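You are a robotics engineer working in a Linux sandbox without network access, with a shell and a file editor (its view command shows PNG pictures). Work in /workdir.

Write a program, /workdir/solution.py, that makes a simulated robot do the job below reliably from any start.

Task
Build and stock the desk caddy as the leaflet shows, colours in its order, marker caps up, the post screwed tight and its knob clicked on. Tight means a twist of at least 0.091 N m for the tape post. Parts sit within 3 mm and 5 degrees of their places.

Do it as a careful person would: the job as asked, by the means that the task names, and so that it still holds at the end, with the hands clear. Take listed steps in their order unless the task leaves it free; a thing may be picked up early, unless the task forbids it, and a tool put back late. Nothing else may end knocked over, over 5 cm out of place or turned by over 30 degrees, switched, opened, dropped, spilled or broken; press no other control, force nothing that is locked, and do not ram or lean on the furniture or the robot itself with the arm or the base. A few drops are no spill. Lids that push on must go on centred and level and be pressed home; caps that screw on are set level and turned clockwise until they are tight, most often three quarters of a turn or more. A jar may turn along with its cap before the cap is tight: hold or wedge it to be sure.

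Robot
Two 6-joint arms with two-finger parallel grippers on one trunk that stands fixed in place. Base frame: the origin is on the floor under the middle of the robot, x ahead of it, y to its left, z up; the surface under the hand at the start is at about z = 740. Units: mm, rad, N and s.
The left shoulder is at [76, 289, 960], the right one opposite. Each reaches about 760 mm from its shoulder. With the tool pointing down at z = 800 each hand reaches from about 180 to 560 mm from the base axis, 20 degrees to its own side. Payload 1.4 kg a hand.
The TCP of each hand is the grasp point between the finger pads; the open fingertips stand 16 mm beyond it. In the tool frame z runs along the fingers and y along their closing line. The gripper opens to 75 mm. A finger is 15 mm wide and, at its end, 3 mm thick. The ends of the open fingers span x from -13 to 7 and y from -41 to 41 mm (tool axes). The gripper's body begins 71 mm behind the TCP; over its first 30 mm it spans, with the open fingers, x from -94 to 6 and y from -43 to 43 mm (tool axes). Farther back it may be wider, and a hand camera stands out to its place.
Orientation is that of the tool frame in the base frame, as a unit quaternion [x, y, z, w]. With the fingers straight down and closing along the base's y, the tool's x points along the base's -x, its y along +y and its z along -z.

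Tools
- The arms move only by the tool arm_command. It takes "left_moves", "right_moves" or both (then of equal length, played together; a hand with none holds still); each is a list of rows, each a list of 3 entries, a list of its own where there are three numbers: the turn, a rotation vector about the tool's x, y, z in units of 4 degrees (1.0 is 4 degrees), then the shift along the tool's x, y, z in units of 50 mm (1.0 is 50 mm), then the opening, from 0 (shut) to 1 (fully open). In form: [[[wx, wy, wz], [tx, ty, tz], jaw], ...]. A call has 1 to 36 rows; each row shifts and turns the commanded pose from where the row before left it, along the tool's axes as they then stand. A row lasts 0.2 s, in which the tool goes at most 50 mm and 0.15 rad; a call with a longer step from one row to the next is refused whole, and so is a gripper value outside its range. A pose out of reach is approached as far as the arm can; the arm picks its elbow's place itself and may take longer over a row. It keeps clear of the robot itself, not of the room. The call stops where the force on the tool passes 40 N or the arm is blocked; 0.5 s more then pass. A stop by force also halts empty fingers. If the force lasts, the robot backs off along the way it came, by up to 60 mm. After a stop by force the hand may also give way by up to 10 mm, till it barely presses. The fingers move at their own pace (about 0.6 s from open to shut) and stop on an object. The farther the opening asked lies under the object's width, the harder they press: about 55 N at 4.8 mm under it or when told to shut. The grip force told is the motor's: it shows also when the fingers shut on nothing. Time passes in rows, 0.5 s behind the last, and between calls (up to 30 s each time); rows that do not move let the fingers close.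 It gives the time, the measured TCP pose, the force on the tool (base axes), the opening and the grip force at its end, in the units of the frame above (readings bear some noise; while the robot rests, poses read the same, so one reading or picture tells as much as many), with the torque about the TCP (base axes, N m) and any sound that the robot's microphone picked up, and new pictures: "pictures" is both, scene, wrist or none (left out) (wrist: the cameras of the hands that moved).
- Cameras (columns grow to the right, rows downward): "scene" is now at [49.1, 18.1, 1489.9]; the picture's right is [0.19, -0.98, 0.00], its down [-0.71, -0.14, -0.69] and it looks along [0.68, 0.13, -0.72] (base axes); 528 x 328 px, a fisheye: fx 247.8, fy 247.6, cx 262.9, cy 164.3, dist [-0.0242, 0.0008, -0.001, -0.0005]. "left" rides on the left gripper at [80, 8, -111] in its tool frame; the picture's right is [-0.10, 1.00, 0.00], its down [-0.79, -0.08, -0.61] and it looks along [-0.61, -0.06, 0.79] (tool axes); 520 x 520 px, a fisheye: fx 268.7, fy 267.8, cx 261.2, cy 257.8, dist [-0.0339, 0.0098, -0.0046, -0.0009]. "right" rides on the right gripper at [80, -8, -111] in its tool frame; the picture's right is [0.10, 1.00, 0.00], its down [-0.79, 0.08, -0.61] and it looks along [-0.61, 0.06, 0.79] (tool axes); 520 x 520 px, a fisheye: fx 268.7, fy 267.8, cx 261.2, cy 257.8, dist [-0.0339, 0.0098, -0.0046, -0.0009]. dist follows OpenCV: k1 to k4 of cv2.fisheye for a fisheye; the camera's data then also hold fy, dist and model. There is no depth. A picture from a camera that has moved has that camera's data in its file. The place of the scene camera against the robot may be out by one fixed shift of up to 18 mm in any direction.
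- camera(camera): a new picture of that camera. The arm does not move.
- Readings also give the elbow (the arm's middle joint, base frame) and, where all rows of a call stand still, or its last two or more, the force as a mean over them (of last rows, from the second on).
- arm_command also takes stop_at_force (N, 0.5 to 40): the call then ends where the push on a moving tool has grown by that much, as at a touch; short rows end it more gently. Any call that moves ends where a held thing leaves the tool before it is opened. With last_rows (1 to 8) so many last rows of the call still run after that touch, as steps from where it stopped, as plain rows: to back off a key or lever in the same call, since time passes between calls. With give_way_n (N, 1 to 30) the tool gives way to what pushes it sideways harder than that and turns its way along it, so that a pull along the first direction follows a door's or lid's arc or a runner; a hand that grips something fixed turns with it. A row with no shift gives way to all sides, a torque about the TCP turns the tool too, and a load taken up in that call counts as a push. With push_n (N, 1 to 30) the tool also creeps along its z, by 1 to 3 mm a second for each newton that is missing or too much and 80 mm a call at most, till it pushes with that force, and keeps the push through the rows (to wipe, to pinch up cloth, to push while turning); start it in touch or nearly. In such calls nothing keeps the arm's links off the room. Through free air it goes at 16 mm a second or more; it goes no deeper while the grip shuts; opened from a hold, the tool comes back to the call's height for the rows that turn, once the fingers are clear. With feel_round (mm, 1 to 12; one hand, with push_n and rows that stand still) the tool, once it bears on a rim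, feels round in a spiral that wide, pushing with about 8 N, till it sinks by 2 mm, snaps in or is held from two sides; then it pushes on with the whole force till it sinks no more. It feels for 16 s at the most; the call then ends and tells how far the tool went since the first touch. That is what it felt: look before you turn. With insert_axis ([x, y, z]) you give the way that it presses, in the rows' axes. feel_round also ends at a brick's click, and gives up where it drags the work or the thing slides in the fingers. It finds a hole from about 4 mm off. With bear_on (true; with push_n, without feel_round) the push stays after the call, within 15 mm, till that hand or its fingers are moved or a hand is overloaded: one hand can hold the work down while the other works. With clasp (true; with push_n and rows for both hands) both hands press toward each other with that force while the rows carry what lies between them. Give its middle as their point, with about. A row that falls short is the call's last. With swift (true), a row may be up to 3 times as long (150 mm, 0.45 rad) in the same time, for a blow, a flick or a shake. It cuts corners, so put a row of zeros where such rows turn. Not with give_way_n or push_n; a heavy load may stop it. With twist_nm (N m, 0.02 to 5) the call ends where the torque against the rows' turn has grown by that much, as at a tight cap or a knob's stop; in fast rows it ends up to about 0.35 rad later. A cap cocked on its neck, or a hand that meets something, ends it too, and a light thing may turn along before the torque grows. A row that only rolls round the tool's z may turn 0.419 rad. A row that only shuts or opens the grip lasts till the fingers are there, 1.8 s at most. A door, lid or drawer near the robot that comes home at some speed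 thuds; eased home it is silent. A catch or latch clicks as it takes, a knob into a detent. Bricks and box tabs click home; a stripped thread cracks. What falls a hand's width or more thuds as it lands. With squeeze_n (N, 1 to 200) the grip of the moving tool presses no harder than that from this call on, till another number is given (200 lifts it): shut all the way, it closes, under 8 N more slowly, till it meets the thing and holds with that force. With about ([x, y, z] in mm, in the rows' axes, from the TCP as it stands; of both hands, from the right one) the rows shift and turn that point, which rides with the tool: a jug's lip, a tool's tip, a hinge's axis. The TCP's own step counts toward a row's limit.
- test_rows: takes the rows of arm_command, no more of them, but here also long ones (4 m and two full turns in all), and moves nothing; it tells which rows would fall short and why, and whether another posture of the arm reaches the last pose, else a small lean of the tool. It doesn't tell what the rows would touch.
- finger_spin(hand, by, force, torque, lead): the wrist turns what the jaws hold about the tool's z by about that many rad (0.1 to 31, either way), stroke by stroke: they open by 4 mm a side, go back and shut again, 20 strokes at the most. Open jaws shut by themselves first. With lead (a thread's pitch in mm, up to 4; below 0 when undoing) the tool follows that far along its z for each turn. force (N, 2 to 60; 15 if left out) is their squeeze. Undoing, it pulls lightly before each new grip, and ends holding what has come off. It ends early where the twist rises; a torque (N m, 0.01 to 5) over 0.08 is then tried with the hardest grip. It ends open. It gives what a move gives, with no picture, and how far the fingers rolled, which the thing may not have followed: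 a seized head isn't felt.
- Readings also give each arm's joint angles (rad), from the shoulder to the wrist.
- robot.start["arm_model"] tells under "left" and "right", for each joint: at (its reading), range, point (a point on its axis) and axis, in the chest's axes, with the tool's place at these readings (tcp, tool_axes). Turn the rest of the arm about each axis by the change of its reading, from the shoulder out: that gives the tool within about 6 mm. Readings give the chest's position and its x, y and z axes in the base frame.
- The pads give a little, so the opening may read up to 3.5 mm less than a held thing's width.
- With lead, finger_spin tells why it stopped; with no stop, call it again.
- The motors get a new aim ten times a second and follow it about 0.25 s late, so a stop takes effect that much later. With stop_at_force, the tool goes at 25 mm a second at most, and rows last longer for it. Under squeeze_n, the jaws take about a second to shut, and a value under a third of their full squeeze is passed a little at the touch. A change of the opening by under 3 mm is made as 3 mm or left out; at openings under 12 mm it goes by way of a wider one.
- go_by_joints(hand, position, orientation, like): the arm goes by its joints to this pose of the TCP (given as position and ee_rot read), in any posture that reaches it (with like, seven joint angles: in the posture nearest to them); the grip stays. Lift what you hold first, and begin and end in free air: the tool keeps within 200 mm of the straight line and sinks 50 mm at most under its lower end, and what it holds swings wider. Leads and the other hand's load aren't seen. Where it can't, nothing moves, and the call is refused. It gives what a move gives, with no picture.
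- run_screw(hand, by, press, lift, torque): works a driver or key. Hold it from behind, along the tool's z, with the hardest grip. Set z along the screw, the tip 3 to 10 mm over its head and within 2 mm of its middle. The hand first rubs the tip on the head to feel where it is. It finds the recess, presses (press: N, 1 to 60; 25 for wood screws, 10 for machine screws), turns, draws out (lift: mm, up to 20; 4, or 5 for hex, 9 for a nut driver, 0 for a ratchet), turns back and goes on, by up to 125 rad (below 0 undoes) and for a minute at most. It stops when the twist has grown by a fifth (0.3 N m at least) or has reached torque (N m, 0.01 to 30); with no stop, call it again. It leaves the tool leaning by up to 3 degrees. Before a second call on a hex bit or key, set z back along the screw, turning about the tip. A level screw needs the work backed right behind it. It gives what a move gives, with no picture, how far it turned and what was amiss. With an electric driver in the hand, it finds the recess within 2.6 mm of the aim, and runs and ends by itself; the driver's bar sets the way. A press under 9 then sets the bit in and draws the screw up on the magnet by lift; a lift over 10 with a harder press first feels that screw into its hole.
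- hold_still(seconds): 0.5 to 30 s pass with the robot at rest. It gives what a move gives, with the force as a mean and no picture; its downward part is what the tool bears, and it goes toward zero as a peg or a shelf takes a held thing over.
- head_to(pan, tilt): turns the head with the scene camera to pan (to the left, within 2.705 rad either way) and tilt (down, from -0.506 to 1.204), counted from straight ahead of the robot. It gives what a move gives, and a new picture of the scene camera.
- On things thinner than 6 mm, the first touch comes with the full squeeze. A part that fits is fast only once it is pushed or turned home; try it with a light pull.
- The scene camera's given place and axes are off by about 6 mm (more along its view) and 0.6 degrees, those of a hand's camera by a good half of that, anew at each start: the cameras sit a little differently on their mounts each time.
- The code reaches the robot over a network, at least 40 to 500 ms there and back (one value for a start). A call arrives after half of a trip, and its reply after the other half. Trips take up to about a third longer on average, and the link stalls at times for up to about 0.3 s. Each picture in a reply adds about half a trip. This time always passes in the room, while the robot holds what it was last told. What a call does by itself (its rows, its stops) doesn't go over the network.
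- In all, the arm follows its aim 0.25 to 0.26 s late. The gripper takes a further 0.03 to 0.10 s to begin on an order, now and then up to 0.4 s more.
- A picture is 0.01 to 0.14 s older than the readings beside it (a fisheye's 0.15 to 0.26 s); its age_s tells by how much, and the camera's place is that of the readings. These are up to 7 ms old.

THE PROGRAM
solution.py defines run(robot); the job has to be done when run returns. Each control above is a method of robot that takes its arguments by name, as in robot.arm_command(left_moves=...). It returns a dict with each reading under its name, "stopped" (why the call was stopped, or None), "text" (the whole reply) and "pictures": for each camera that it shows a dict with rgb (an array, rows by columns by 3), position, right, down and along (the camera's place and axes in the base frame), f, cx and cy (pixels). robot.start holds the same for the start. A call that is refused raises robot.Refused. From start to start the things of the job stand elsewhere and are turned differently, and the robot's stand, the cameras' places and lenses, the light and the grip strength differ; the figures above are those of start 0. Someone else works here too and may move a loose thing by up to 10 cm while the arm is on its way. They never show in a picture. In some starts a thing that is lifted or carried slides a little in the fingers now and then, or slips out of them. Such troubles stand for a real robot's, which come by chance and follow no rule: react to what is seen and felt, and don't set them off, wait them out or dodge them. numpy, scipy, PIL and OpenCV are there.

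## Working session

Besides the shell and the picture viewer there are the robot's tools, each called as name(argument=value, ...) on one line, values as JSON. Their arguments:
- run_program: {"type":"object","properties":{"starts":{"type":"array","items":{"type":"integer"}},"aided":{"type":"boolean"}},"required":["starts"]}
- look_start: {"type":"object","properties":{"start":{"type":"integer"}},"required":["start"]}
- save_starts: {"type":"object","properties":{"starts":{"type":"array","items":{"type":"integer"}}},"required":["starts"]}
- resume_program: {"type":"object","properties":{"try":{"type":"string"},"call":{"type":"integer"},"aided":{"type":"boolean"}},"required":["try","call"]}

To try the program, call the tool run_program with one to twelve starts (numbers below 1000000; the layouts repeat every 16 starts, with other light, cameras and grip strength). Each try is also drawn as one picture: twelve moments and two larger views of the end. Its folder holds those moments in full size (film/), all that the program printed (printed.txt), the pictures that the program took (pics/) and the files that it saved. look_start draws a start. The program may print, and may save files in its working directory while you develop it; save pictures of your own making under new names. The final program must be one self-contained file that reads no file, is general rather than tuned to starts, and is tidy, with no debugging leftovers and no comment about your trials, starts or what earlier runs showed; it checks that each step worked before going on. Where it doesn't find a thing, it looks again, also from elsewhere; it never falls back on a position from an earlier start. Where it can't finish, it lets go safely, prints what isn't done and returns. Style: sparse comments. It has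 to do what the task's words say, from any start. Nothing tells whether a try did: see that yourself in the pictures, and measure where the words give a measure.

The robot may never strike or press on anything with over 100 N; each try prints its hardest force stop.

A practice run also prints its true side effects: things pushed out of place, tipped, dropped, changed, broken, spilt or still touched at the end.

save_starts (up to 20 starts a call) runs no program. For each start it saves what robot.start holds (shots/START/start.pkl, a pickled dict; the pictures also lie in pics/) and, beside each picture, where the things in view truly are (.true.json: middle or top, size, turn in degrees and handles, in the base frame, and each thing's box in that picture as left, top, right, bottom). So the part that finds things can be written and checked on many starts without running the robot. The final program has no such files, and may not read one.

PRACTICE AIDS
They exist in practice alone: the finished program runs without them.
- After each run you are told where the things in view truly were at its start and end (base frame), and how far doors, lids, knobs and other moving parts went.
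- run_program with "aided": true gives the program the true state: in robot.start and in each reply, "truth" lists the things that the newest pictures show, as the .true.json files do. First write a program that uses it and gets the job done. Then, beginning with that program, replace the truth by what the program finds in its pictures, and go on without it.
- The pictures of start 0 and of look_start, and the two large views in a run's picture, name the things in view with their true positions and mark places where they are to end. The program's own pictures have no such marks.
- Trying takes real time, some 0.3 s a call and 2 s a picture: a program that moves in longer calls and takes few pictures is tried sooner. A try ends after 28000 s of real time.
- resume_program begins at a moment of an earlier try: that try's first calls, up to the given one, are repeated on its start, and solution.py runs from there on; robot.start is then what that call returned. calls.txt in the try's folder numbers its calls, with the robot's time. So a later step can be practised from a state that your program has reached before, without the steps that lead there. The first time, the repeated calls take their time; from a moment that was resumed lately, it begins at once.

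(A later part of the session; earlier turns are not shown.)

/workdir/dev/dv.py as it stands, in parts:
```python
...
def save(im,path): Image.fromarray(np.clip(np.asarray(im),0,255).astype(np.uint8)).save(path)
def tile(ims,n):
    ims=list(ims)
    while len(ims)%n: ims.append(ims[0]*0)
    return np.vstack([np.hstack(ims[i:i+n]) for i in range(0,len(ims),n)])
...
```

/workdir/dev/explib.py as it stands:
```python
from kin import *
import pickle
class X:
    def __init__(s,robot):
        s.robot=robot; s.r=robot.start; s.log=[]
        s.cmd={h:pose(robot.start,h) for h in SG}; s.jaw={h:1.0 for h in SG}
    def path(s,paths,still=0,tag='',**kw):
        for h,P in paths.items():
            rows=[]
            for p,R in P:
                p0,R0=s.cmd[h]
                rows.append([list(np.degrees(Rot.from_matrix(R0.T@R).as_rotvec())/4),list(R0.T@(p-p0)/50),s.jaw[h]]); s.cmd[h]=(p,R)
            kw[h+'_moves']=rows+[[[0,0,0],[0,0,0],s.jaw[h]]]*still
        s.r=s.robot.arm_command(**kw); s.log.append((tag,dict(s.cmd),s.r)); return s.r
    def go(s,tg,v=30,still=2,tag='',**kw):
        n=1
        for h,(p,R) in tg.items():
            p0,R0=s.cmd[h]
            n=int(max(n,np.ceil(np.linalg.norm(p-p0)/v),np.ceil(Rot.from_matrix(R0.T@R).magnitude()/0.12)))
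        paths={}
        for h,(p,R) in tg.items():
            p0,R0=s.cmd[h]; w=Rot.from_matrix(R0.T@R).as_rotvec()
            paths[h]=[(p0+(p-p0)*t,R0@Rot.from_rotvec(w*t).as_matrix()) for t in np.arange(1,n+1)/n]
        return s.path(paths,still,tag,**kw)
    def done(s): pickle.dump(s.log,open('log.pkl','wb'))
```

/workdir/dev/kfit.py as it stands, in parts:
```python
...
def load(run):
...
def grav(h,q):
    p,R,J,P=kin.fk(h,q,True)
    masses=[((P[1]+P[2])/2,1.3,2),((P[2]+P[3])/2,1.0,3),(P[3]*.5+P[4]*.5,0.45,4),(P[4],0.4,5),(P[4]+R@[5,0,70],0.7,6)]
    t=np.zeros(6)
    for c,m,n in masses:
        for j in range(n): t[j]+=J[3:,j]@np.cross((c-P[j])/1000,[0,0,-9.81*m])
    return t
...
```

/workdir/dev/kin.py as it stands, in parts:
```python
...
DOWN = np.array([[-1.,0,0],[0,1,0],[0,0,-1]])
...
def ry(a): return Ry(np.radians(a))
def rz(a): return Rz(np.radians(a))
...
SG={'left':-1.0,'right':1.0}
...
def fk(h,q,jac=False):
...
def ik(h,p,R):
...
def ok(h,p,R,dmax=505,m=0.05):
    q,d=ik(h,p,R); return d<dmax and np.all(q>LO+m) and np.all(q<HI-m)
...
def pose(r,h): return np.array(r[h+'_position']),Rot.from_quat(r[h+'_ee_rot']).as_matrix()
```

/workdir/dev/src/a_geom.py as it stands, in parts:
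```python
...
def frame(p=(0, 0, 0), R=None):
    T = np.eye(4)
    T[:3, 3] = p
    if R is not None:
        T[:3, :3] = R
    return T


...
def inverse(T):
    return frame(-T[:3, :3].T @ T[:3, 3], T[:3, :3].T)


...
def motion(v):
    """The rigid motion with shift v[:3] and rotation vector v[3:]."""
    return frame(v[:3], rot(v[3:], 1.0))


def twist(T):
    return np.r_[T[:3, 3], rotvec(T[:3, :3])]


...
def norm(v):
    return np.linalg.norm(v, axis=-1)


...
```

View /workdir/start0/pics/000_scene.png

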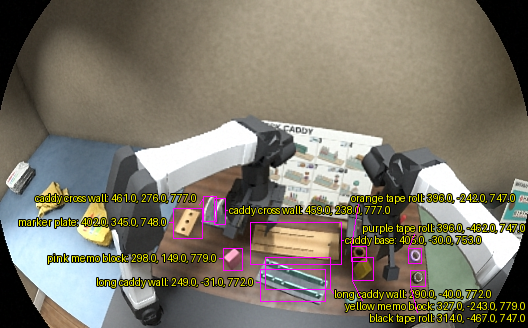

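```bash
cd /workdir; ls tmp runs/008_start6 runs/008_start6/film runs/004_start6 shots/0 shots/0/pics; cat dev/kfit.py; cat shots/0/pics/000_scene.true.json | head -60; cat shots/0/pics/000_left.json
```

```text
runs/004_start6:
calls.txt
film
film.png
log.pkl
pics
printed.txt
solution.py

runs/008_start6:
calls.txt
film
film.png
log.pkl
pics
printed.txt
solution.py

runs/008_start6/film:
00_0s.png
01_14s.png
02_29s.png
03_46s.png
04_62s.png
05_75s.png
06_88s.png
07_102s.png
08_117s.png
09_141s.png
10_158s.png
11_174s.png

shots/0:
pics
start.pkl

shots/0/pics:
000_left.json
000_left.png
000_left.true.json
000_right.json
000_right.png
000_right.true.json
000_scene.json
000_scene.png
000_scene.true.json

tmp:
a.png
a0.png
a1.png
b.png
ba_008_start0.pkl
ba_008_start6.pkl
truth.txt
from dv import *
import kin
from scipy.optimize import least_squares
def mount(h):
    s=1 if h=='left' else -1
    return None
def load(run):
    vs,T=views(run); Ts,G,D=pickle.load(open(f'/workdir/tmp/ba_{run}.pkl','rb'))
    out={}
    for h in ('left','right'):
        I=[i for i,v in enumerate(vs) if v.hand==h]
        Ms=[inverse(frame(*kin.pose(vs[i].reply,h)))@vs[i].T0 for i in I]
        M=frame(np.mean([m[:3,3] for m in Ms],0),Rotation.from_matrix([m[:3,:3] for m in Ms]).mean().as_matrix())
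        print(h,M[:3].round(4).tolist(),np.std([twist(inverse(M)@m) for m in Ms],0)*[1,1,1,57,57,57])
        Q=[]
        for i in I:
            t=vs[i].T0@inverse(M); Q.append(kin.ik(h,t[:3,3],t[:3,:3])[0])
        out[h]=(M,np.array(Q),[Ts[i] for i in I],[vs[i] for i in I])
    return out
def grav(h,q):
    p,R,J,P=kin.fk(h,q,True)
    masses=[((P[1]+P[2])/2,1.3,2),((P[2]+P[3])/2,1.0,3),(P[3]*.5+P[4]*.5,0.45,4),(P[4],0.4,5),(P[4]+R@[5,0,70],0.7,6)]
    t=np.zeros(6)
    for c,m,n in masses:
        for j in range(n): t[j]+=J[3:,j]@np.cross((c-P[j])/1000,[0,0,-9.81*m])
    return t
if __name__=='__main__':
  for run in ('008_start6','008_start0'):
    for h,(M,Q,Ts,vs) in load(run).items():
        G=np.array([grav(h,q) for q in Q]); dq=np.sign(np.diff(Q,axis=0,prepend=Q[:1]))
        def res(x,mode):
            out=[]
            for q,g,s,T in zip(Q,G,dq,Ts):
                qq=q+x[:6]+(x[12:18]*g if mode>0 else 0)+(x[18:24]*s if mode==2 else 0)+(x[18:24]*np.sign(g)*(np.abs(g)>0.02) if mode==3 else 0)+(x[18:24]*(q-Q.mean(0)) if mode==4 else 0)
                P=frame(*kin.fk(h,qq)); 
                e=twist(inverse(P)@T@inverse(M@motion(x[6:12])))
                out.append(e*[1,1,1,200,200,200])
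            return np.array(out)
        print('raw',res(np.zeros(24),0).mean(0)*[1,1,1,.286,.286,.286],res(np.zeros(24),0).std(0)*[1,1,1,.286,.286,.286])
        for mode in range(5):
            r=least_squares(lambda x:np.r_[res(x,mode).ravel(),x*np.r_[[10]*6,[.1]*3,[50]*3,[5]*12]],np.zeros(24),loss='soft_l1')
            print(mode,'res',res(r.x,mode).std(0)*[1,1,1,.286,.286,.286],'off',r.x[:6]/DEG,'mount',r.x[6:9],r.x[9:12]/DEG,'c',r.x[12:18]/DEG,r.x[18:]/DEG if mode>1 else '')
{"time_s": 0.0, "things": [{"name": "caddy base", "centre": [405.0, -30.0, 753.0], "size": [282.0, 96.0, 26.0], "yaw": -88.0, "tilt": 0, "foot_top_z": [740.0, 766.0], "box": [250, 222, 341, 264]}, {"name": "long caddy wall", "centre": [249.0, -31.0, 772.0], "size": [187.0, 5.0, 57.0], "yaw": -103.0, "tilt": 0, "foot_top_z": [744.0, 801.0], "box": [260, 269, 325, 301]}, {"name": "long caddy wall", "centre": [290.0, -40.0, 772.0], "size": [187.0, 5.0, 57.0], "yaw": -103.0, "tilt": 0, "foot_top_z": [744.0, 801.0], "box": [265, 257, 330, 289]}, {"name": "caddy cross wall", "centre": [461.0, 276.0, 777.0], "size": [78.0, 5.0, 66.0], "yaw": -4.0, "tilt": 0, "foot_top_z": [744.0, 810.0], "box": [203, 196, 216, 221]}, {"name": "caddy cross wall", "centre": [459.0, 238.0, 777.0], "size": [78.0, 5.0, 66.0], "yaw": -4.0, "tilt": 0, "foot_top_z": [744.0, 810.0], "box": [214, 198, 225, 224]}, {"name": "caddy cross wall", "centre": [456.0, 200.0, 777.0], "size": [78.0, 5.0, 66.0], "yaw": -4.0, "tilt": 0, "foot_top_z": [744.0, 810.0]}, {"name": "caddy cross wall", "centre": [454.0, 162.0, 777.0], "size": [78.0, 5.0, 66.0], "yaw": -4.0, "tilt": 0, "foot_top_z": [744.0, 810.0]}, {"name": "marker plate", "centre": [402.0, 345.0, 748.0], "size": [99.0, 55.0, 16.0], "yaw": 175.0, "tilt": 0, "foot_top_z": [740.0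, 756.0], "box": [173, 208, 202, 238]}, {"name": "red felt marker", "centre": [480.0, -366.0, 805.0], "size": [14.0, 14.0, 123.0], "yaw": -90.0, "tilt": 0, "foot_top_z": [744.0, 867.0]}, {"name": "blue felt marker", "centre": [480.0, -274.0, 805.0], "size": [14.0, 14.0, 123.0], "yaw": -90.0, "tilt": 0, "foot_top_z": [744.0, 867.0]}, {"name": "green felt marker", "centre": [480.0, -320.0, 805.0], "size": [14.0, 14.0, 123.0], "yaw": -90.0, "tilt": 0, "foot_top_z": [744.0, 867.0]}, {"name": "yellow memo block", "centre": [327.0, -243.0, 779.0], "size": [21.0, 42.0, 78.0], "yaw": 116.0, "tilt": 0, "foot_top_z": [740.0, 818.0], "box": [352, 257, 373, 280]}, {"name": "pink memo block", "centre": [298.0, 149.0, 779.0], "size": [21.0, 42.0, 78.0], "yaw": -121.0, "tilt": 0, "foot_top_z": [740.0, 818.0], "box": [223, 248, 242, 270]}, {"name": "purple tape roll", "centre": [396.0, -462.0, 747.0], "size": [42.0, 42.0, 15.0], "yaw": 147.0, "tilt": 0, "foot_top_z": [740.0, 755.0], "box": [408, 248, 421, 263]}, {"name": "orange tape roll", "centre": [396.0, -242.0, 747.0], "size": [42.0, 42.0, 15.0], "yaw": -128.0, "tilt": 0, "foot_top_z": [740.0, 755.0], "box": [351, 246, 366, 261]}, {"name": "black tape roll", "centre": [314.0, -467.0, 747.0], "size": [42.0, 42.0, 15.0], "yaw": 156.0, "tilt": 0, "foot_top_z": [740.0, 755.0], "box": [410, 270, 425, 286]}]}{"position": [241.3, 92.7, 1067.8], "right": [0.0992, 0.995, -0.0151], "down": [0.7857, -0.0691, 0.6147], "along": [0.6106, -0.0728, -0.7886], "f": 268.7, "cx": 261.2, "cy": 257.8, "fy": 267.8, "dist": [-0.0339, 0.0098, -0.0046, -0.0009], "model": "fisheye", "age_s": 0.2}
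```

```bash
cd /workdir; ls runs/004_start6/pics | head -60; cat runs/004_start6/printed.txt | head -60; cat runs/004_start6/solution.py; cat tmp/truth.txt | head -40
```

```text
000_left.json
000_left.png
000_right.json
000_right.png
000_scene.json
000_scene.png
002_left.json
002_left.png
004_left.json
004_left.png
005_left.json
005_left.png
006_left.json
006_left.png
009_left.json
009_left.png
011_left.json
011_left.png
013_left.json
013_left.png
016_left.json
016_left.png
018_left.json
018_left.png
021_left.json
021_left.png
022_left.json
022_left.png
027_right.json
027_right.png
028_right.json
028_right.png
030_right.json
030_right.png
033_right.json
033_right.png
034_right.json
034_right.png
036_right.json
036_right.png
037_right.json
037_right.png
040_right.json
040_right.png
go  left [ 350.  235. 1000.] err [1.1 0.1 0.2] [-0.2  0.5 -0.3] F [4.0, -0.17, 2.32] w 75.1 None 1.7
go leaf left [ 667.2  152.  1004.4] err [-1.4  2.   6.3] [-0.7 -0.8  0.2] F [-4.64, 1.71, -0.68] w 75.1 None 5.3
go leaf left [612.2 152.  909.2] err [-0.1  2.2 -9. ] [ 0.4  1.1 -0.3] F [8.23, -2.06, -0.49] w 75.1 None 7.8
go leaf left [612.2  42.  909.2] err [0.2 0.1 3.7] [-0.2 -0.4 -0.6] F [-6.33, 4.57, -1.08] w 75.1 None 10.2
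go leaf left [ 667.2   42.  1004.4] err [-27.8  -2.3 -40.5] [-0.5 -0.7 -0.1] F [-4.9, 2.2, -0.2] w 75.1 None 11.8
go  left [330. 300. 960.] err [-23.6  -0.2 -48.1] [ 0.2 -0.3  0.3] F [4.91, -0.26, 0.34] w 75.1 None 16.2
go long left [352.  130.  845.2] err [-30.6  17.  -33.8] [ 2.4  0.9 -0.7] F [-4.32, 8.33, 8.41] w 75.1 None 19.0
go long left [301.3 130.  855.7] err [ -8.4   0.4 -47.7] [0.3 7.2 0.6] F [2.8, -2.5, -0.7] w 75.1 None 21.1
go  left [350. 138. 930.] err [ -6.4   0.5 -55.3] [0.3 7.3 0.2] F [-6.38, 2.03, -0.48] w 75.1 None 23.7
go base left [522.   92.  835.2] err [-41.6   5.  -59.2] [0.  7.1 0.3] F [-3.9, 1.5, 1.9] w 75.1 None 25.9
go  left [400. 350. 930.] err [-26.    7.6 -50.6] [-0.2  7.8  0.5] F [6.09, 0.39, -0.03] w 75.1 None 29.5
go cross left [481.1 369.9 855.2] err [-62.9  -3.4 -29. ] [-2.7 12.3 -2.4] F [-6.92, -2.58, 9.05] w 75.1 None 31.7
go cross left [435.7 348.8 865.9] err [-60.3  31.  -37.1] [ 5.6 13.6  3.7] F [-3.06, 4.55, 11.09] w 74.5 None 36.1
go  left [330. 400. 930.] err [-29.7   6.2 -43.3] [-0.8  8.4 -0.8] F [0.25, -0.88, -2.19] w 75.1 None 39.6
go plate left [336.  453.  805.6] err [-42.1   7.7 -34.9] [-0.2  7.   0.1] F [0.55, -0.98, 1.91] w 75.1 None 42.0
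go plate left [302.  453.  821.2] err [-43.6   8.8 -34.5] [-0.2  8.7  0.4] F [2.66, 1.52, -1.14] w 75.1 None 44.6
go  left [330. 400. 960.] err [-25.8   8.5 -37.9] [-0.5  7.3 -0.2] F [-5.3, -1.16, -1.35] w 75.1 None 47.2
go  right [ 350. -235. 1000.] err [-3.8 -0.3 -3.7] [-0.2  1.2  0.3] F [-3.89, -1.46, -3.37] w 75.1 None 49.9
go leaf right [ 658.5 -102.  1009.5] err [-17.3  -7.7  -3.1] [ 0.7  1.5 -0.2] F [-4.8, -2.2, -1.1] w 75.1 None 53.4
go leaf right [ 613.5 -102.   931.6] err [-19.1  -8.6 -16.2] [-0.7  3.6  0.4] F [11.95, 4.45, 0.76] w 75.1 None 55.6
go leaf right [613.5 -32.  931.6] err [-21.7  -9.5   1.8] [0.2 1.5 0.5] F [-8.45, -6.04, -2.08] w 75.1 None 57.9
go  right [ 330. -200.  960.] err [-16.7  -6.2   5.2] [-0.3  1.6 -0.1] F [5.07, 2.54, 1.94] w 75.1 None 61.7
go post right [ 476.  -162.   805.6] err [-20.9  -4.7  15.5] [ 0.5 -0.1 -0.1] F [-8.8, -2.1, 3.48] w 75.1 None 64.7
go tape right [ 388.  -142.   795.8] err [-18.5  -8.1  15.5] [ 0.1  0.3 -0.6] F [2.54, -0.64, 4.19] w 75.1 None 67.1
go knob right [ 398.  -272.   795.8] err [-26.8  -7.6   1.6] [-0.2  2.6 -0.2] F [4.57, 0.64, -1.54] w 75.1 None 69.7
go knob right [ 363. -272.  815.] err [-24.   -8.6   4.8] [0.3 2.7 0.3] F [3.48, -0.92, -0.74] w 75.1 None 72.5
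go  right [ 330. -170.  930.] err [-22.   -8.7   2.5] [-0.1  2.2  0.2] F [-1.15, -2.64, -3.03] w 75.1 None 75.2
go markers right [ 499.4 -162.   890.5] err [-25.8  -7.6   2.8] [ 0.2  2.  -0.1] F [-4.97, -1.26, 0.67] w 75.1 None 77.8
go  right [ 330. -300.  960.] err [-21.4  -7.6   6.7] [-0.3  1.5  0. ] F [-3.33, 0.68, -1.58] w 75.1 None 80.8
import sys; sys.path.insert(0,'/workdir/dev')
from explib import *
def run(robot):
    x=X(robot)
    def lf(y,s): return [572+0.5*s,y,740+0.866*s]
    x.go('left',[350,235,1000],ry(-20)@DOWN)
    for y,s in [(160,220),(160,110),(50,110),(50,220)]:
        x.look('left',lf(y,s),175,ry(-48)@DOWN,tag='leaf')
    x.go('left',[330,300,960],DOWN)
    x.look('left',[310,138,770],190,DOWN,tag='long')
    x.look('left',[310,138,770],190,ry(-35)@DOWN,tag='long')
    x.go('left',[350,138,930],DOWN)
    x.look('left',[480,100,760],190,ry(0)@DOWN,tag='base')
    x.go('left',[400,350,930],DOWN)
    x.look('left',[440,358,780],190,rz(27)@DOWN,tag='cross')
    x.look('left',[440,358,780],190,rz(-63)@ry(-25)@DOWN,tag='cross')
    x.go('left',[330,400,930],DOWN)
    x.look('left',[290,461,750],170,DOWN,tag='plate')
    x.look('left',[290,461,750],170,ry(-30)@DOWN,tag='plate')
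    x.go('left',[330,400,960],DOWN)
    x.go('right',[350,-235,1000],ry(-20)@DOWN)
    for y,s in [(-110,220),(-110,130),(-40,130)]:
        x.look('right',lf(y,s),185,ry(-48)@DOWN,tag='leaf')
    x.go('right',[330,-200,960],DOWN)
    x.look('right',[430,-170,750],170,DOWN,tag='post')
    x.look('right',[340,-150,750],160,DOWN,tag='tape')
    x.look('right',[350,-280,750],160,DOWN,tag='knob')
    x.look('right',[350,-280,750],160,ry(-35)@DOWN,tag='knob')
    x.go('right',[330,-170,930],ry(-35)@DOWN)
    x.look('right',[530,-170,810],190,ry(-50)@DOWN,tag='markers')
    x.go('right',[330,-300,960],DOWN)
--- start 0
   black tape roll [314.0, -467.0, 747.0] [42.0, 42.0, 15.0] 156.0 [740.0, 755.0] 
   blue felt marker [480.0, -274.0, 805.0] [14.0, 14.0, 123.0] -90.0 [744.0, 867.0] 
   caddy base [405.0, -30.0, 753.0] [282.0, 96.0, 26.0] -88.0 [740.0, 766.0] 
   caddy cross wall [454.0, 162.0, 777.0] [78.0, 5.0, 66.0] -4.0 [744.0, 810.0] 
   caddy cross wall [456.0, 200.0, 777.0] [78.0, 5.0, 66.0] -4.0 [744.0, 810.0] 
   caddy cross wall [459.0, 238.0, 777.0] [78.0, 5.0, 66.0] -4.0 [744.0, 810.0] 
   caddy cross wall [461.0, 276.0, 777.0] [78.0, 5.0, 66.0] -4.0 [744.0, 810.0] 
   green felt marker [480.0, -320.0, 805.0] [14.0, 14.0, 123.0] -90.0 [744.0, 867.0] 
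   long caddy wall [249.0, -31.0, 772.0] [187.0, 5.0, 57.0] -103.0 [744.0, 801.0] 
   long caddy wall [290.0, -40.0, 772.0] [187.0, 5.0, 57.0] -103.0 [744.0, 801.0] 
   marker plate [402.0, 345.0, 748.0] [99.0, 55.0, 16.0] 175.0 [740.0, 756.0] 
   orange tape roll [396.0, -242.0, 747.0] [42.0, 42.0, 15.0] -128.0 [740.0, 755.0] 
   pink memo block [298.0, 149.0, 779.0] [21.0, 42.0, 78.0] -121.0 [740.0, 818.0] 
   purple tape roll [396.0, -462.0, 747.0] [42.0, 42.0, 15.0] 147.0 [740.0, 755.0] 
   red felt marker [480.0, -366.0, 805.0] [14.0, 14.0, 123.0] -90.0 [744.0, 867.0] 
   yellow memo block [327.0, -243.0, 779.0] [21.0, 42.0, 78.0] 116.0 [740.0, 818.0] 
--- start 1
   black tape roll [410.0, -351.0, 747.0] [42.0, 42.0, 15.0] -91.0 [740.0, 755.0] 
   blue felt marker [569.0, -241.0, 805.0] [14.0, 14.0, 123.0] -83.0 [744.0, 867.0] 
   caddy base [481.0, 1.0, 753.0] [282.0, 96.0, 26.0] -80.0 [740.0, 766.0] 
   caddy cross wall [560.0, 224.0, 777.0] [78.0, 5.0, 66.0] -3.0 [744.0, 810.0] 
   caddy cross wall [562.0, 261.0, 777.0] [78.0, 5.0, 66.0] -3.0 [744.0, 810.0] 
   caddy cross wall [564.0, 299.0, 777.0] [78.0, 5.0, 66.0] -3.0 [744.0, 810.0] 
   caddy cross wall [566.0, 337.0, 777.0] [78.0, 5.0, 66.0] -3.0 [744.0, 810.0] 
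   green felt marker [574.0, -287.0, 805.0] [14.0, 14.0, 123.0] -83.0 [744.0, 867.0] 
   long caddy wall [297.0, -19.0, 772.0] [187.0, 5.0, 57.0] -94.0 [744.0, 801.0] 
   long caddy wall [339.0, -22.0, 772.0] [187.0, 5.0, 57.0] -94.0 [744.0, 801.0] 
   marker plate [412.0, 301.0, 748.0] [99.0, 55.0, 16.0] -134.0 [740.0, 756.0] 
   orange tape roll [372.0, -419.0, 747.0] [42.0, 42.0, 15.0] 98.0 [740.0, 755.0] 
   pink memo block [533.0, 424.0, 779.0] [21.0, 42.0, 78.0] -16.0 [740.0, 818.0] 
   purple tape roll [317.0, -311.0, 747.0] [42.0, 42.0, 15.0] 131.0 [740.0, 755.0] 
   red felt marker [580.0, -332.0, 805.0] [14.0, 14.0, 123.0] -83.0 [744.0, 867.0] 
   yellow memo block [359.0, 166.0, 779.0] [21.0, 42.0, 78.0] 26.0 [740.0, 818.0] 
--- start 2
   black tape roll [300.0, -515.0, 747.0] [42.0, 42.0, 15.0] -139.0 [740.0, 755.0] 
   blue felt marker [443.0, -336.0, 805.0] [14.0, 14.0, 123.0] -93.0 [744.0, 867.0] 
   caddy base [425.0, -135.0, 753.0] [282.0, 96.0, 26.0] -87.0 [740.0, 766.0] 
   caddy cross wall [438.0, 117.0, 777.0] [78.0, 5.0, 66.0] -2.0 [744.0, 810.0] 
   caddy cross wall [439.0, 155.0, 777.0] [78.0, 5.0, 66.0] -2.0 [744.0, 810.0] 
```

```bash
cd /workdir; python -c "
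import sys; sys.path.insert(0,'dev')
from dv import *
ims=[np.rot90(np.array(Image.open(f'runs/004_start6/pics/{n}.png').convert('RGB')),2) for n in ('004_left','005_left','030_right','033_right','034_right','037_right')]
save(tile(ims,3),'tmp/a.png')
"; cat shots/0/start.pkl | python -c "
import sys,pickle
d=pickle.load(sys.stdin.buffer); print(d.keys()); print(d['text'])"
```

```text
dict_keys(['stopped', 'text', 'clock', 'left_position', 'left_ee_rot', 'left_force', 'left_wrist_torque', 'left_gripper_width', 'left_grip_force', 'left_joint angles', 'left_elbow', 'right_position', 'right_ee_rot', 'right_force', 'right_wrist_torque', 'right_gripper_width', 'right_grip_force', 'right_joint angles', 'right_elbow', 'chest position', 'chest axes', 'head pan, tilt', 'pictures', 'arm_model'])
clock: 0.0
left_position: [322.7, 84.8, 957.8]
left_ee_rot: [0.002, 1.0, -0.007, 0.002]
left_force: [0.7, 0.1, 0.3]
left_wrist_torque: [0.01, -0.03, 0.02]
left_gripper_width: 75.0
left_grip_force: 0.1
left_joint angles: [0.607, 0.387, 0.0, 1.447, 1.295, 1.56, 0.606]
left_elbow: [158.0, 232.0, 1204.1]
right_position: [284.2, -174.6, 988.7]
right_ee_rot: [-0.001, 1.0, 0.004, -0.001]
right_force: [0.2, -0.8, 0.2]
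right_wrist_torque: [0.05, -0.01, 0.02]
right_gripper_width: 75.0
right_grip_force: 0.0
right_joint angles: [0.433, 0.089, 0.0, 1.698, 1.353, 1.562, 0.431]
right_elbow: [99.1, -281.8, 1223.0]
chest position: [0.0, 0.1, 960.1]
chest axes: [[1.0, 0.0, 0.0], [0.0, 1.0, 0.0], [0.0, 0.0, 1.0]]
head pan, tilt: [0.188, 0.808]
```

View /workdir/tmp/a.png

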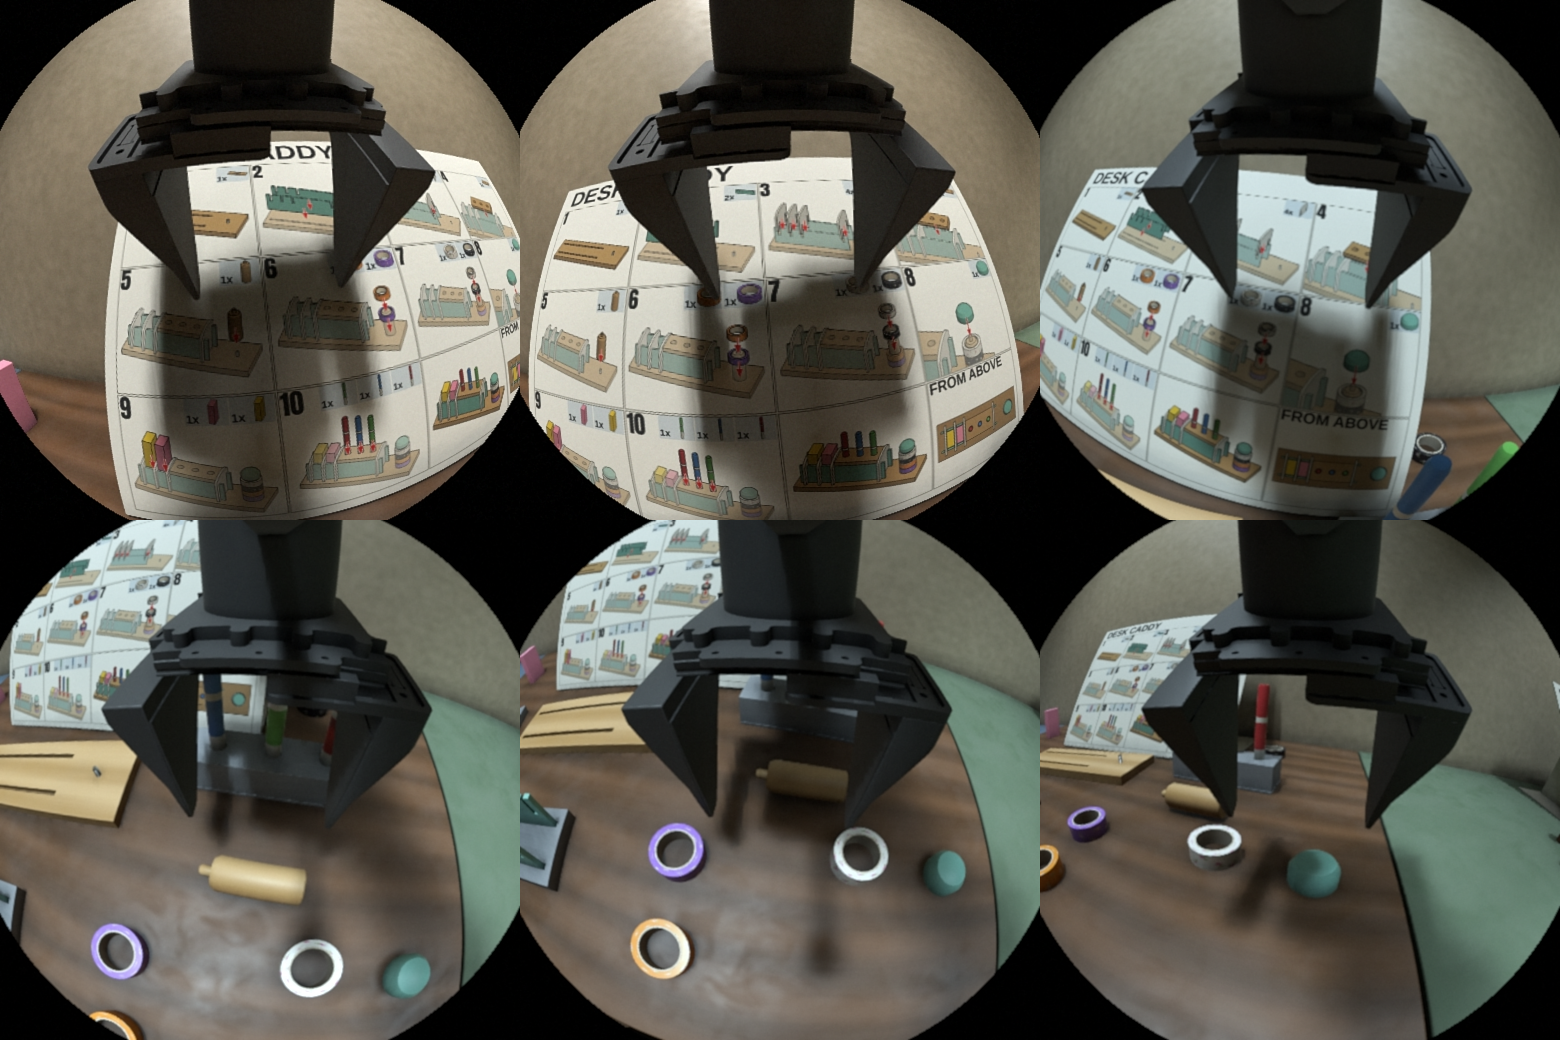

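```bash
cd /workdir/dev; cat > k4.py <<'E'
from kfit import *
sc=np.array([1,1,1,.286,.286,.286])
band=np.array([5,14,11,6,7,7])*1e-3
for run in ('008_start6','008_start0'):
    L=pickle.load(open(f'/workdir/runs/{run}/log.pkl','rb'))
    cmd={r['clock']:c for t,c,r in L if c}
    for h,(M,Q,Ts,vs) in load(run).items():
        G=np.array([grav(h,q) for q in Q]); dq=np.sign(np.diff(Q,axis=0,prepend=Q[:1]))
        C=np.array([kin.ik(h,*cmd[v.reply['clock']][h])[0] for v in vs])-Q
        TT=np.array([(kin.fk(h,q,True)[2]*np.array([1e-3]*3+[1]*3)[:,None]).T@np.r_[v.reply[h+'_force'],v.reply[h+'_wrist_torque']] for q,v in zip(Q,vs)])
        print('lag mean',C.mean(0)*1e3,'std',C.std(0)*1e3,'kp',[round(np.polyfit(C[:,j],TT[:,j],1)[0],1) for j in range(6)],'corr',[round(np.corrcoef(C[:,j],TT[:,j])[0,1],2) for j in range(6)])
        for name,reg in (('none',0*dq),('sign dq',dq),('lag',C/band),('sign lag',np.tanh(3*C/band)),('tau',TT/TT.std(0))):
            def res(x):
                out=[]
                for q,g,s,T in zip(Q,G,reg,Ts):
                    qq=q+x[:6]+x[18:24]*g+x[24:30]*s
                    P=frame((60,-300*kin.SG[h],960))@motion(x[12:18])@frame((-60,300*kin.SG[h],-960))@frame(*kin.fk(h,qq))
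                    out.append(twist(inverse(P)@T@inverse(M@motion(x[6:12])))*[1,1,1,200,200,200])
                return np.array(out)
            r=least_squares(lambda x:np.r_[res(x).ravel(),x*np.r_[[10]*6,[.15]*3,[70]*3,[.03]*3,[20]*3,[20]*12]],np.zeros(30),loss='soft_l1'); x=r.x
            print('>',h[0],name.ljust(9),'cost %.1f'%r.cost,'res',1.48*np.median(np.abs(res(x)),0)*sc,'flex',x[19:23]/DEG,'play',x[24:30]/DEG)
E
python k4.py | grep -v '^left\|^right'
```

```text
lag mean [ 1.68  2.23 -0.89  3.17  1.27 -0.49] std [4.33 9.36 9.17 8.11 8.33 8.73] kp [np.float64(-86.3), np.float64(26.7), np.float64(-85.2), np.float64(31.5), np.float64(8.1), np.float64(-12.4)] corr [np.float64(-0.66), np.float64(0.48), np.float64(-0.62), np.float64(0.28), np.float64(0.36), np.float64(-0.58)]
> l none      cost 17.6 res [0.39 0.78 0.3  0.11 0.13 0.16] flex [ 0.05 -0.02  0.66  0.6 ] play [0. 0. 0. 0. 0. 0.]
> l sign dq   cost 10.6 res [0.36 0.3  0.29 0.09 0.1  0.07] flex [0.05 0.01 0.55 0.66] play [-0.14 -0.02  0.01 -0.   -0.04 -0.04]
> l lag       cost 8.5 res [0.32 0.36 0.33 0.07 0.09 0.08] flex [0.04 0.   0.56 0.54] play [-0.18 -0.03 -0.   -0.01 -0.05 -0.04]
> l sign lag  cost 8.8 res [0.33 0.33 0.27 0.09 0.1  0.09] flex [0.04 0.   0.57 0.8 ] play [-0.17 -0.01  0.02  0.02 -0.02 -0.04]
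> l tau       cost 11.8 res [0.38 0.45 0.24 0.08 0.13 0.14] flex [ 0.05 -0.    0.57  0.73] play [ 0.1  -0.03  0.01 -0.03  0.02  0.01]
lag mean [ 0.32  5.47 -1.57 -2.97  1.61  3.41] std [ 4.48 13.04 12.57  9.12  8.13  7.68] kp [np.float64(-63.4), np.float64(15.8), np.float64(-108.4), np.float64(70.3), np.float64(6.1), np.float64(-8.5)] corr [np.float64(-0.62), np.float64(0.26), np.float64(-0.87), np.float64(0.59), np.float64(0.28), np.float64(-0.51)]
> r none      cost 25.9 res [0.41 1.59 0.53 0.16 0.11 0.18] flex [0.02 0.1  0.41 1.67] play [0. 0. 0. 0. 0. 0.]
> r sign dq   cost 7.8 res [0.26 0.33 0.44 0.09 0.1  0.07] flex [0.   0.15 0.3  1.75] play [-0.18 -0.04 -0.01 -0.04 -0.05 -0.05]
> r lag       cost 9.7 res [0.28 0.47 0.37 0.07 0.1  0.06] flex [0.01 0.13 0.25 1.35] play [-0.19 -0.06 -0.01  0.   -0.1  -0.04]
> r sign lag  cost 8.4 res [0.22 0.28 0.29 0.09 0.09 0.06] flex [0.   0.13 0.3  1.74] play [-0.18 -0.06 -0.    0.01 -0.07 -0.05]
> r tau       cost 17.9 res [0.43 0.7  0.6  0.13 0.09 0.11] flex [-0.    0.17  0.31  1.99] play [ 0.11  0.03 -0.1   0.09 -0.01  0.04]
lag mean [ 0.88  5.29 -0.69  0.15 -0.51 -2.36] std [ 5.1  11.14 11.67 10.27  8.88  6.82] kp [np.float64(-48.5), np.float64(21.4), np.float64(-83.8), np.float64(34.0), np.float64(9.7), np.float64(-8.2)] corr [np.float64(-0.58), np.float64(0.47), np.float64(-0.77), np.float64(0.4), np.float64(0.65), np.float64(-0.46)]
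> l none      cost 31.2 res [0.72 1.09 0.49 0.14 0.1  0.19] flex [ 0.04 -0.02  0.5   0.33] play [0. 0. 0. 0. 0. 0.]
> l sign dq   cost 20.1 res [0.45 0.32 0.39 0.11 0.11 0.07] flex [ 0.04 -0.02  0.37  0.72] play [-0.16  0.01  0.04  0.01 -0.02 -0.05]
> l lag       cost 21.8 res [0.34 0.7  0.37 0.14 0.09 0.09] flex [ 0.05 -0.05  0.42  0.64] play [-0.12 -0.06 -0.01 -0.01  0.02 -0.06]
> l sign lag  cost 20.6 res [0.36 0.35 0.37 0.12 0.11 0.07] flex [ 0.05 -0.05  0.41  0.77] play [-0.15 -0.06 -0.02 -0.02  0.01 -0.06]
> l tau       cost 25.5 res [0.46 0.75 0.59 0.14 0.1  0.14] flex [0.04 0.   0.39 0.72] play [ 0.12  0.02 -0.06  0.03 -0.01  0.06]
lag mean [-3.76  5.1   3.35 -4.28  9.19 13.12] std [12.18 28.36 32.2  23.14 11.4  24.31] kp [np.float64(-10.6), np.float64(7.6), np.float64(-10.9), np.float64(8.5), np.float64(0.5), np.float64(-1.4)] corr [np.float64(-0.23), np.float64(0.34), np.float64(-0.24), np.float64(0.19), np.float64(0.03), np.float64(-0.27)]
> r none      cost 107.6 res [0.47 0.76 0.38 0.1  0.15 0.14] flex [0.05 0.06 0.63 1.42] play [0. 0. 0. 0. 0. 0.]
> r sign dq   cost 101.3 res [0.35 0.32 0.38 0.13 0.11 0.07] flex [0.05 0.09 0.56 1.61] play [-0.15 -0.    0.04  0.02 -0.01 -0.08]
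> r lag       cost 103.1 res [0.42 0.55 0.38 0.08 0.08 0.06] flex [0.06 0.09 0.54 1.34] play [-0.04 -0.03 -0.   -0.02 -0.01 -0.05]
> r sign lag  cost 103.4 res [0.25 0.54 0.3  0.12 0.11 0.09] flex [0.05 0.07 0.58 1.42] play [-0.11 -0.05 -0.03 -0.03  0.02 -0.05]
> r tau       cost 106.7 res [0.34 0.75 0.43 0.09 0.13 0.14] flex [0.05 0.07 0.59 1.53] play [ 0.    0.   -0.02 -0.01  0.06  0.03]
```

```bash
cd /workdir; cat > solution.py <<'E'
import sys; sys.path.insert(0,'/workdir/dev')
from explib import *
def run(robot):
    x=X(robot); out=open('out.txt','w')
    def P(*a): print(*a,file=out,flush=True)
    def rep(tag,h='left'):
        r=x.r; p,R=pose(r,h)
        P(tag,'p',p.round(1),'lag',(x.cmd[h][0]-p).round(1),'F',r[h+'_force'],'T',r[h+'_wrist_torque'],'w',r[h+'_gripper_width'],r['stopped'],r['clock'])
    try:
        t=robot.test_rows(left_moves=[[[0,0,0],[0,0,0.2],1]]); P(t.keys(),t['text'])
        t=robot.test_rows(left_moves=[[[0,0,0],[0,0,-20],1]]); P(t['text'])
        x.go({'left':(np.array([330,110,930.]),DOWN),'right':(np.array([300,-250,950.]),DOWN)}); rep('home'); P(x.r['text'])
        for d in ([0,0,0],[10,0,0],[0,0,-10],[0,0,0]):
            p=np.array([330,110,930.])+d
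            x.r=robot.go_by_joints(hand='left',position=list(p),orientation=list(Rot.from_matrix(DOWN).as_quat())); x.cmd['left']=(p,DOWN); rep('gbj')
        P(x.r['text'])
        def look(tgt,az,el,dist):
            z=np.array([np.cos(el)*np.cos(az),np.cos(el)*np.sin(az),-np.sin(el)])
            y=np.cross([0,0,1],z); y/=np.linalg.norm(y); R=np.array([np.cross(y,z),y,z]).T
            return tgt-dist*z-R@[80,-8,-111],R
        for yaw in (0,-80,80):
            x.go({'left':(np.array([380,70,900.]),rz(yaw)@DOWN)})
            for az,el in ((70,20),(40,25)):
                p,R=look(np.array([385,70,950.]),np.radians(az),np.radians(el),260)
                P(p,ok('right',p,R))
                if not ok('right',p,R): continue
                x.go({'right':(p,R)},still=3)
                for j in (1,0):
                    x.jaw['left']=j
                    x.go({'left':x.cmd['left'],'right':x.cmd['right']},still=5,tag='grip',pictures='wrist')
        x.go({'right':(np.array([300,-330,950.]),DOWN)})
        R=ry(-40)@DOWN
        x.go({'left':(np.array([480,20,880.]),R)})
        for j in (0,0.1,0.2,0.35,0.6,1):
            x.jaw['left']=j; x.go({'left':x.cmd['left']},still=5,tag='own',pictures='wrist')
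        x.jaw['left']=0
        x.go({'left':(np.array([300,280,880.]),DOWN)})
        x.go({'left':(np.array([300,280,785.]),DOWN)},v=15); rep('above')
        for k in range(12):
            x.go({'left':(x.cmd['left'][0]-[0,0,5],DOWN)},still=4); rep('down')
        P(x.r['text'])
        x.go({'left':x.cmd['left']},still=4); rep('stay')
        for k in range(12):
            x.go({'left':(x.cmd['left'][0]+[0,0,5],DOWN)},still=4); rep('up')
        for depth in (10,20,40):
            p=np.array([300,280,775.]); x.r=robot.go_by_joints(hand='left',position=list(p),orientation=list(Rot.from_matrix(DOWN).as_quat())); x.cmd['left']=(p,DOWN); rep('gbj')
            x.go({'left':(np.array([300,280,756.-depth]),DOWN)},v=8,still=4); rep('press %d'%depth)
            x.r=robot.hold_still(seconds=1); rep('hold')
            x.go({'left':(np.array([300,280,790.]),DOWN)},v=8,still=4); rep('lift')
        p=np.array([300,280,775.]); x.r=robot.go_by_joints(hand='left',position=list(p),orientation=list(Rot.from_matrix(DOWN).as_quat())); x.cmd['left']=(p,DOWN); rep('gbj')
        x.go({'left':(np.array([300,280,720.]),DOWN)},v=3,still=0,stop_at_force=6); rep('saf'); P(x.r['text'])
        x.cmd['left']=pose(x.r,'left'); x.go({'left':(x.cmd['left'][0]+[0,0,10],DOWN)},still=4); rep('lift')
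        x.go({'left':x.cmd['left']},still=14,push_n=10); rep('push'); P(x.r['text'])
        x.cmd['left']=pose(x.r,'left'); x.go({'left':(x.cmd['left'][0]+[0,0,30],DOWN)},still=4); rep('lift')
        x.go({'left':(np.array([330,280,900.]),DOWN)})
        # slide the base along its length by a finger on its top
        p=np.array([405,60,800.]); x.go({'left':(p+[0,0,100],DOWN)}); x.go({'left':(p,DOWN)})
        x.go({'left':(p+[0,100,0],DOWN)}); x.go({'left':(np.array([405,140,762.]),DOWN)},v=8); rep('side')
        x.go({'left':(np.array([405,25,762.]),DOWN)},v=8); rep('pushed')
        x.go({'left':(np.array([405,45,900.]),DOWN)},pictures='scene')
    finally: x.log.append(('start',None,robot.start)); x.done()
E
```

```text
(no output)
```

run_program(starts=[0], aided=true)

```text
start 0: the program ran to its end; ended at 178 s after 87 calls; force stops 0; side effects: none; picture: runs/009_start0/film.png
truly, at the start (base frame, mm): caddy base middle [405.0, -30.0, 753.0], turned -88.0 degrees; long caddy wall middle [249.0, -31.0, 772.0], turned -103.0 degrees; long caddy wall middle [290.0, -40.0, 772.0], turned -103.0 degrees; caddy cross wall middle [461.0, 276.0, 777.0], turned -4.0 degrees; caddy cross wall middle [459.0, 238.0, 777.0], turned -4.0 degrees; caddy cross wall middle [456.0, 200.0, 777.0], turned -4.0 degrees; caddy cross wall middle [454.0, 162.0, 777.0], turned -4.0 degrees; marker plate middle [402.0, 345.0, 748.0], turned 175.0 degrees; red felt marker middle [480.0, -366.0, 805.0], turned -90.0 degrees; blue felt marker middle [480.0, -274.0, 805.0], turned -90.0 degrees; green felt marker middle [480.0, -320.0, 805.0], turned -90.0 degrees; yellow memo block middle [327.0, -243.0, 779.0], turned 116.0 degrees; pink memo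 block middle [298.0, 149.0, 779.0], turned -121.0 degrees; purple tape roll middle [396.0, -462.0, 747.0], turned 147.0 degrees; orange tape roll middle [396.0, -242.0, 747.0], turned -128.0 degrees; black tape roll middle [314.0, -467.0, 747.0], turned 156.0 degrees
truly, at the end (base frame, mm): caddy base middle [402.0, -89.0, 753.0], turned -91.0 degrees; long caddy wall middle [249.0, -31.0, 772.0], turned -103.0 degrees; long caddy wall middle [290.0, -40.0, 772.0], turned -103.0 degrees; caddy cross wall middle [461.0, 279.0, 777.0], turned -4.0 degrees; caddy cross wall middle [459.0, 241.0, 777.0], turned -4.0 degrees; caddy cross wall middle [456.0, 203.0, 777.0], turned -4.0 degrees; caddy cross wall middle [454.0, 165.0, 777.0], turned -4.0 degrees; marker plate middle [402.0, 345.0, 748.0], turned 175.0 degrees; red felt marker middle [480.0, -366.0, 805.0], turned -90.0 degrees; blue felt marker middle [480.0, -274.0, 805.0], turned -90.0 degrees; green felt marker middle [480.0, -320.0, 805.0], turned -90.0 degrees; yellow memo block middle [327.0, -243.0, 779.0], turned 116.0 degrees; pink memo block middle [298.0, 149.0, 779.0], turned -121.0 degrees; purple tape roll middle [396.0, -462.0, 747.0], turned 147.0 degrees; orange tape roll middle [395.0, -251.0, 747.0], turned -128.0 degrees; black tape roll middle [314.0, -467.0, 747.0], turned 156.0 degrees
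```

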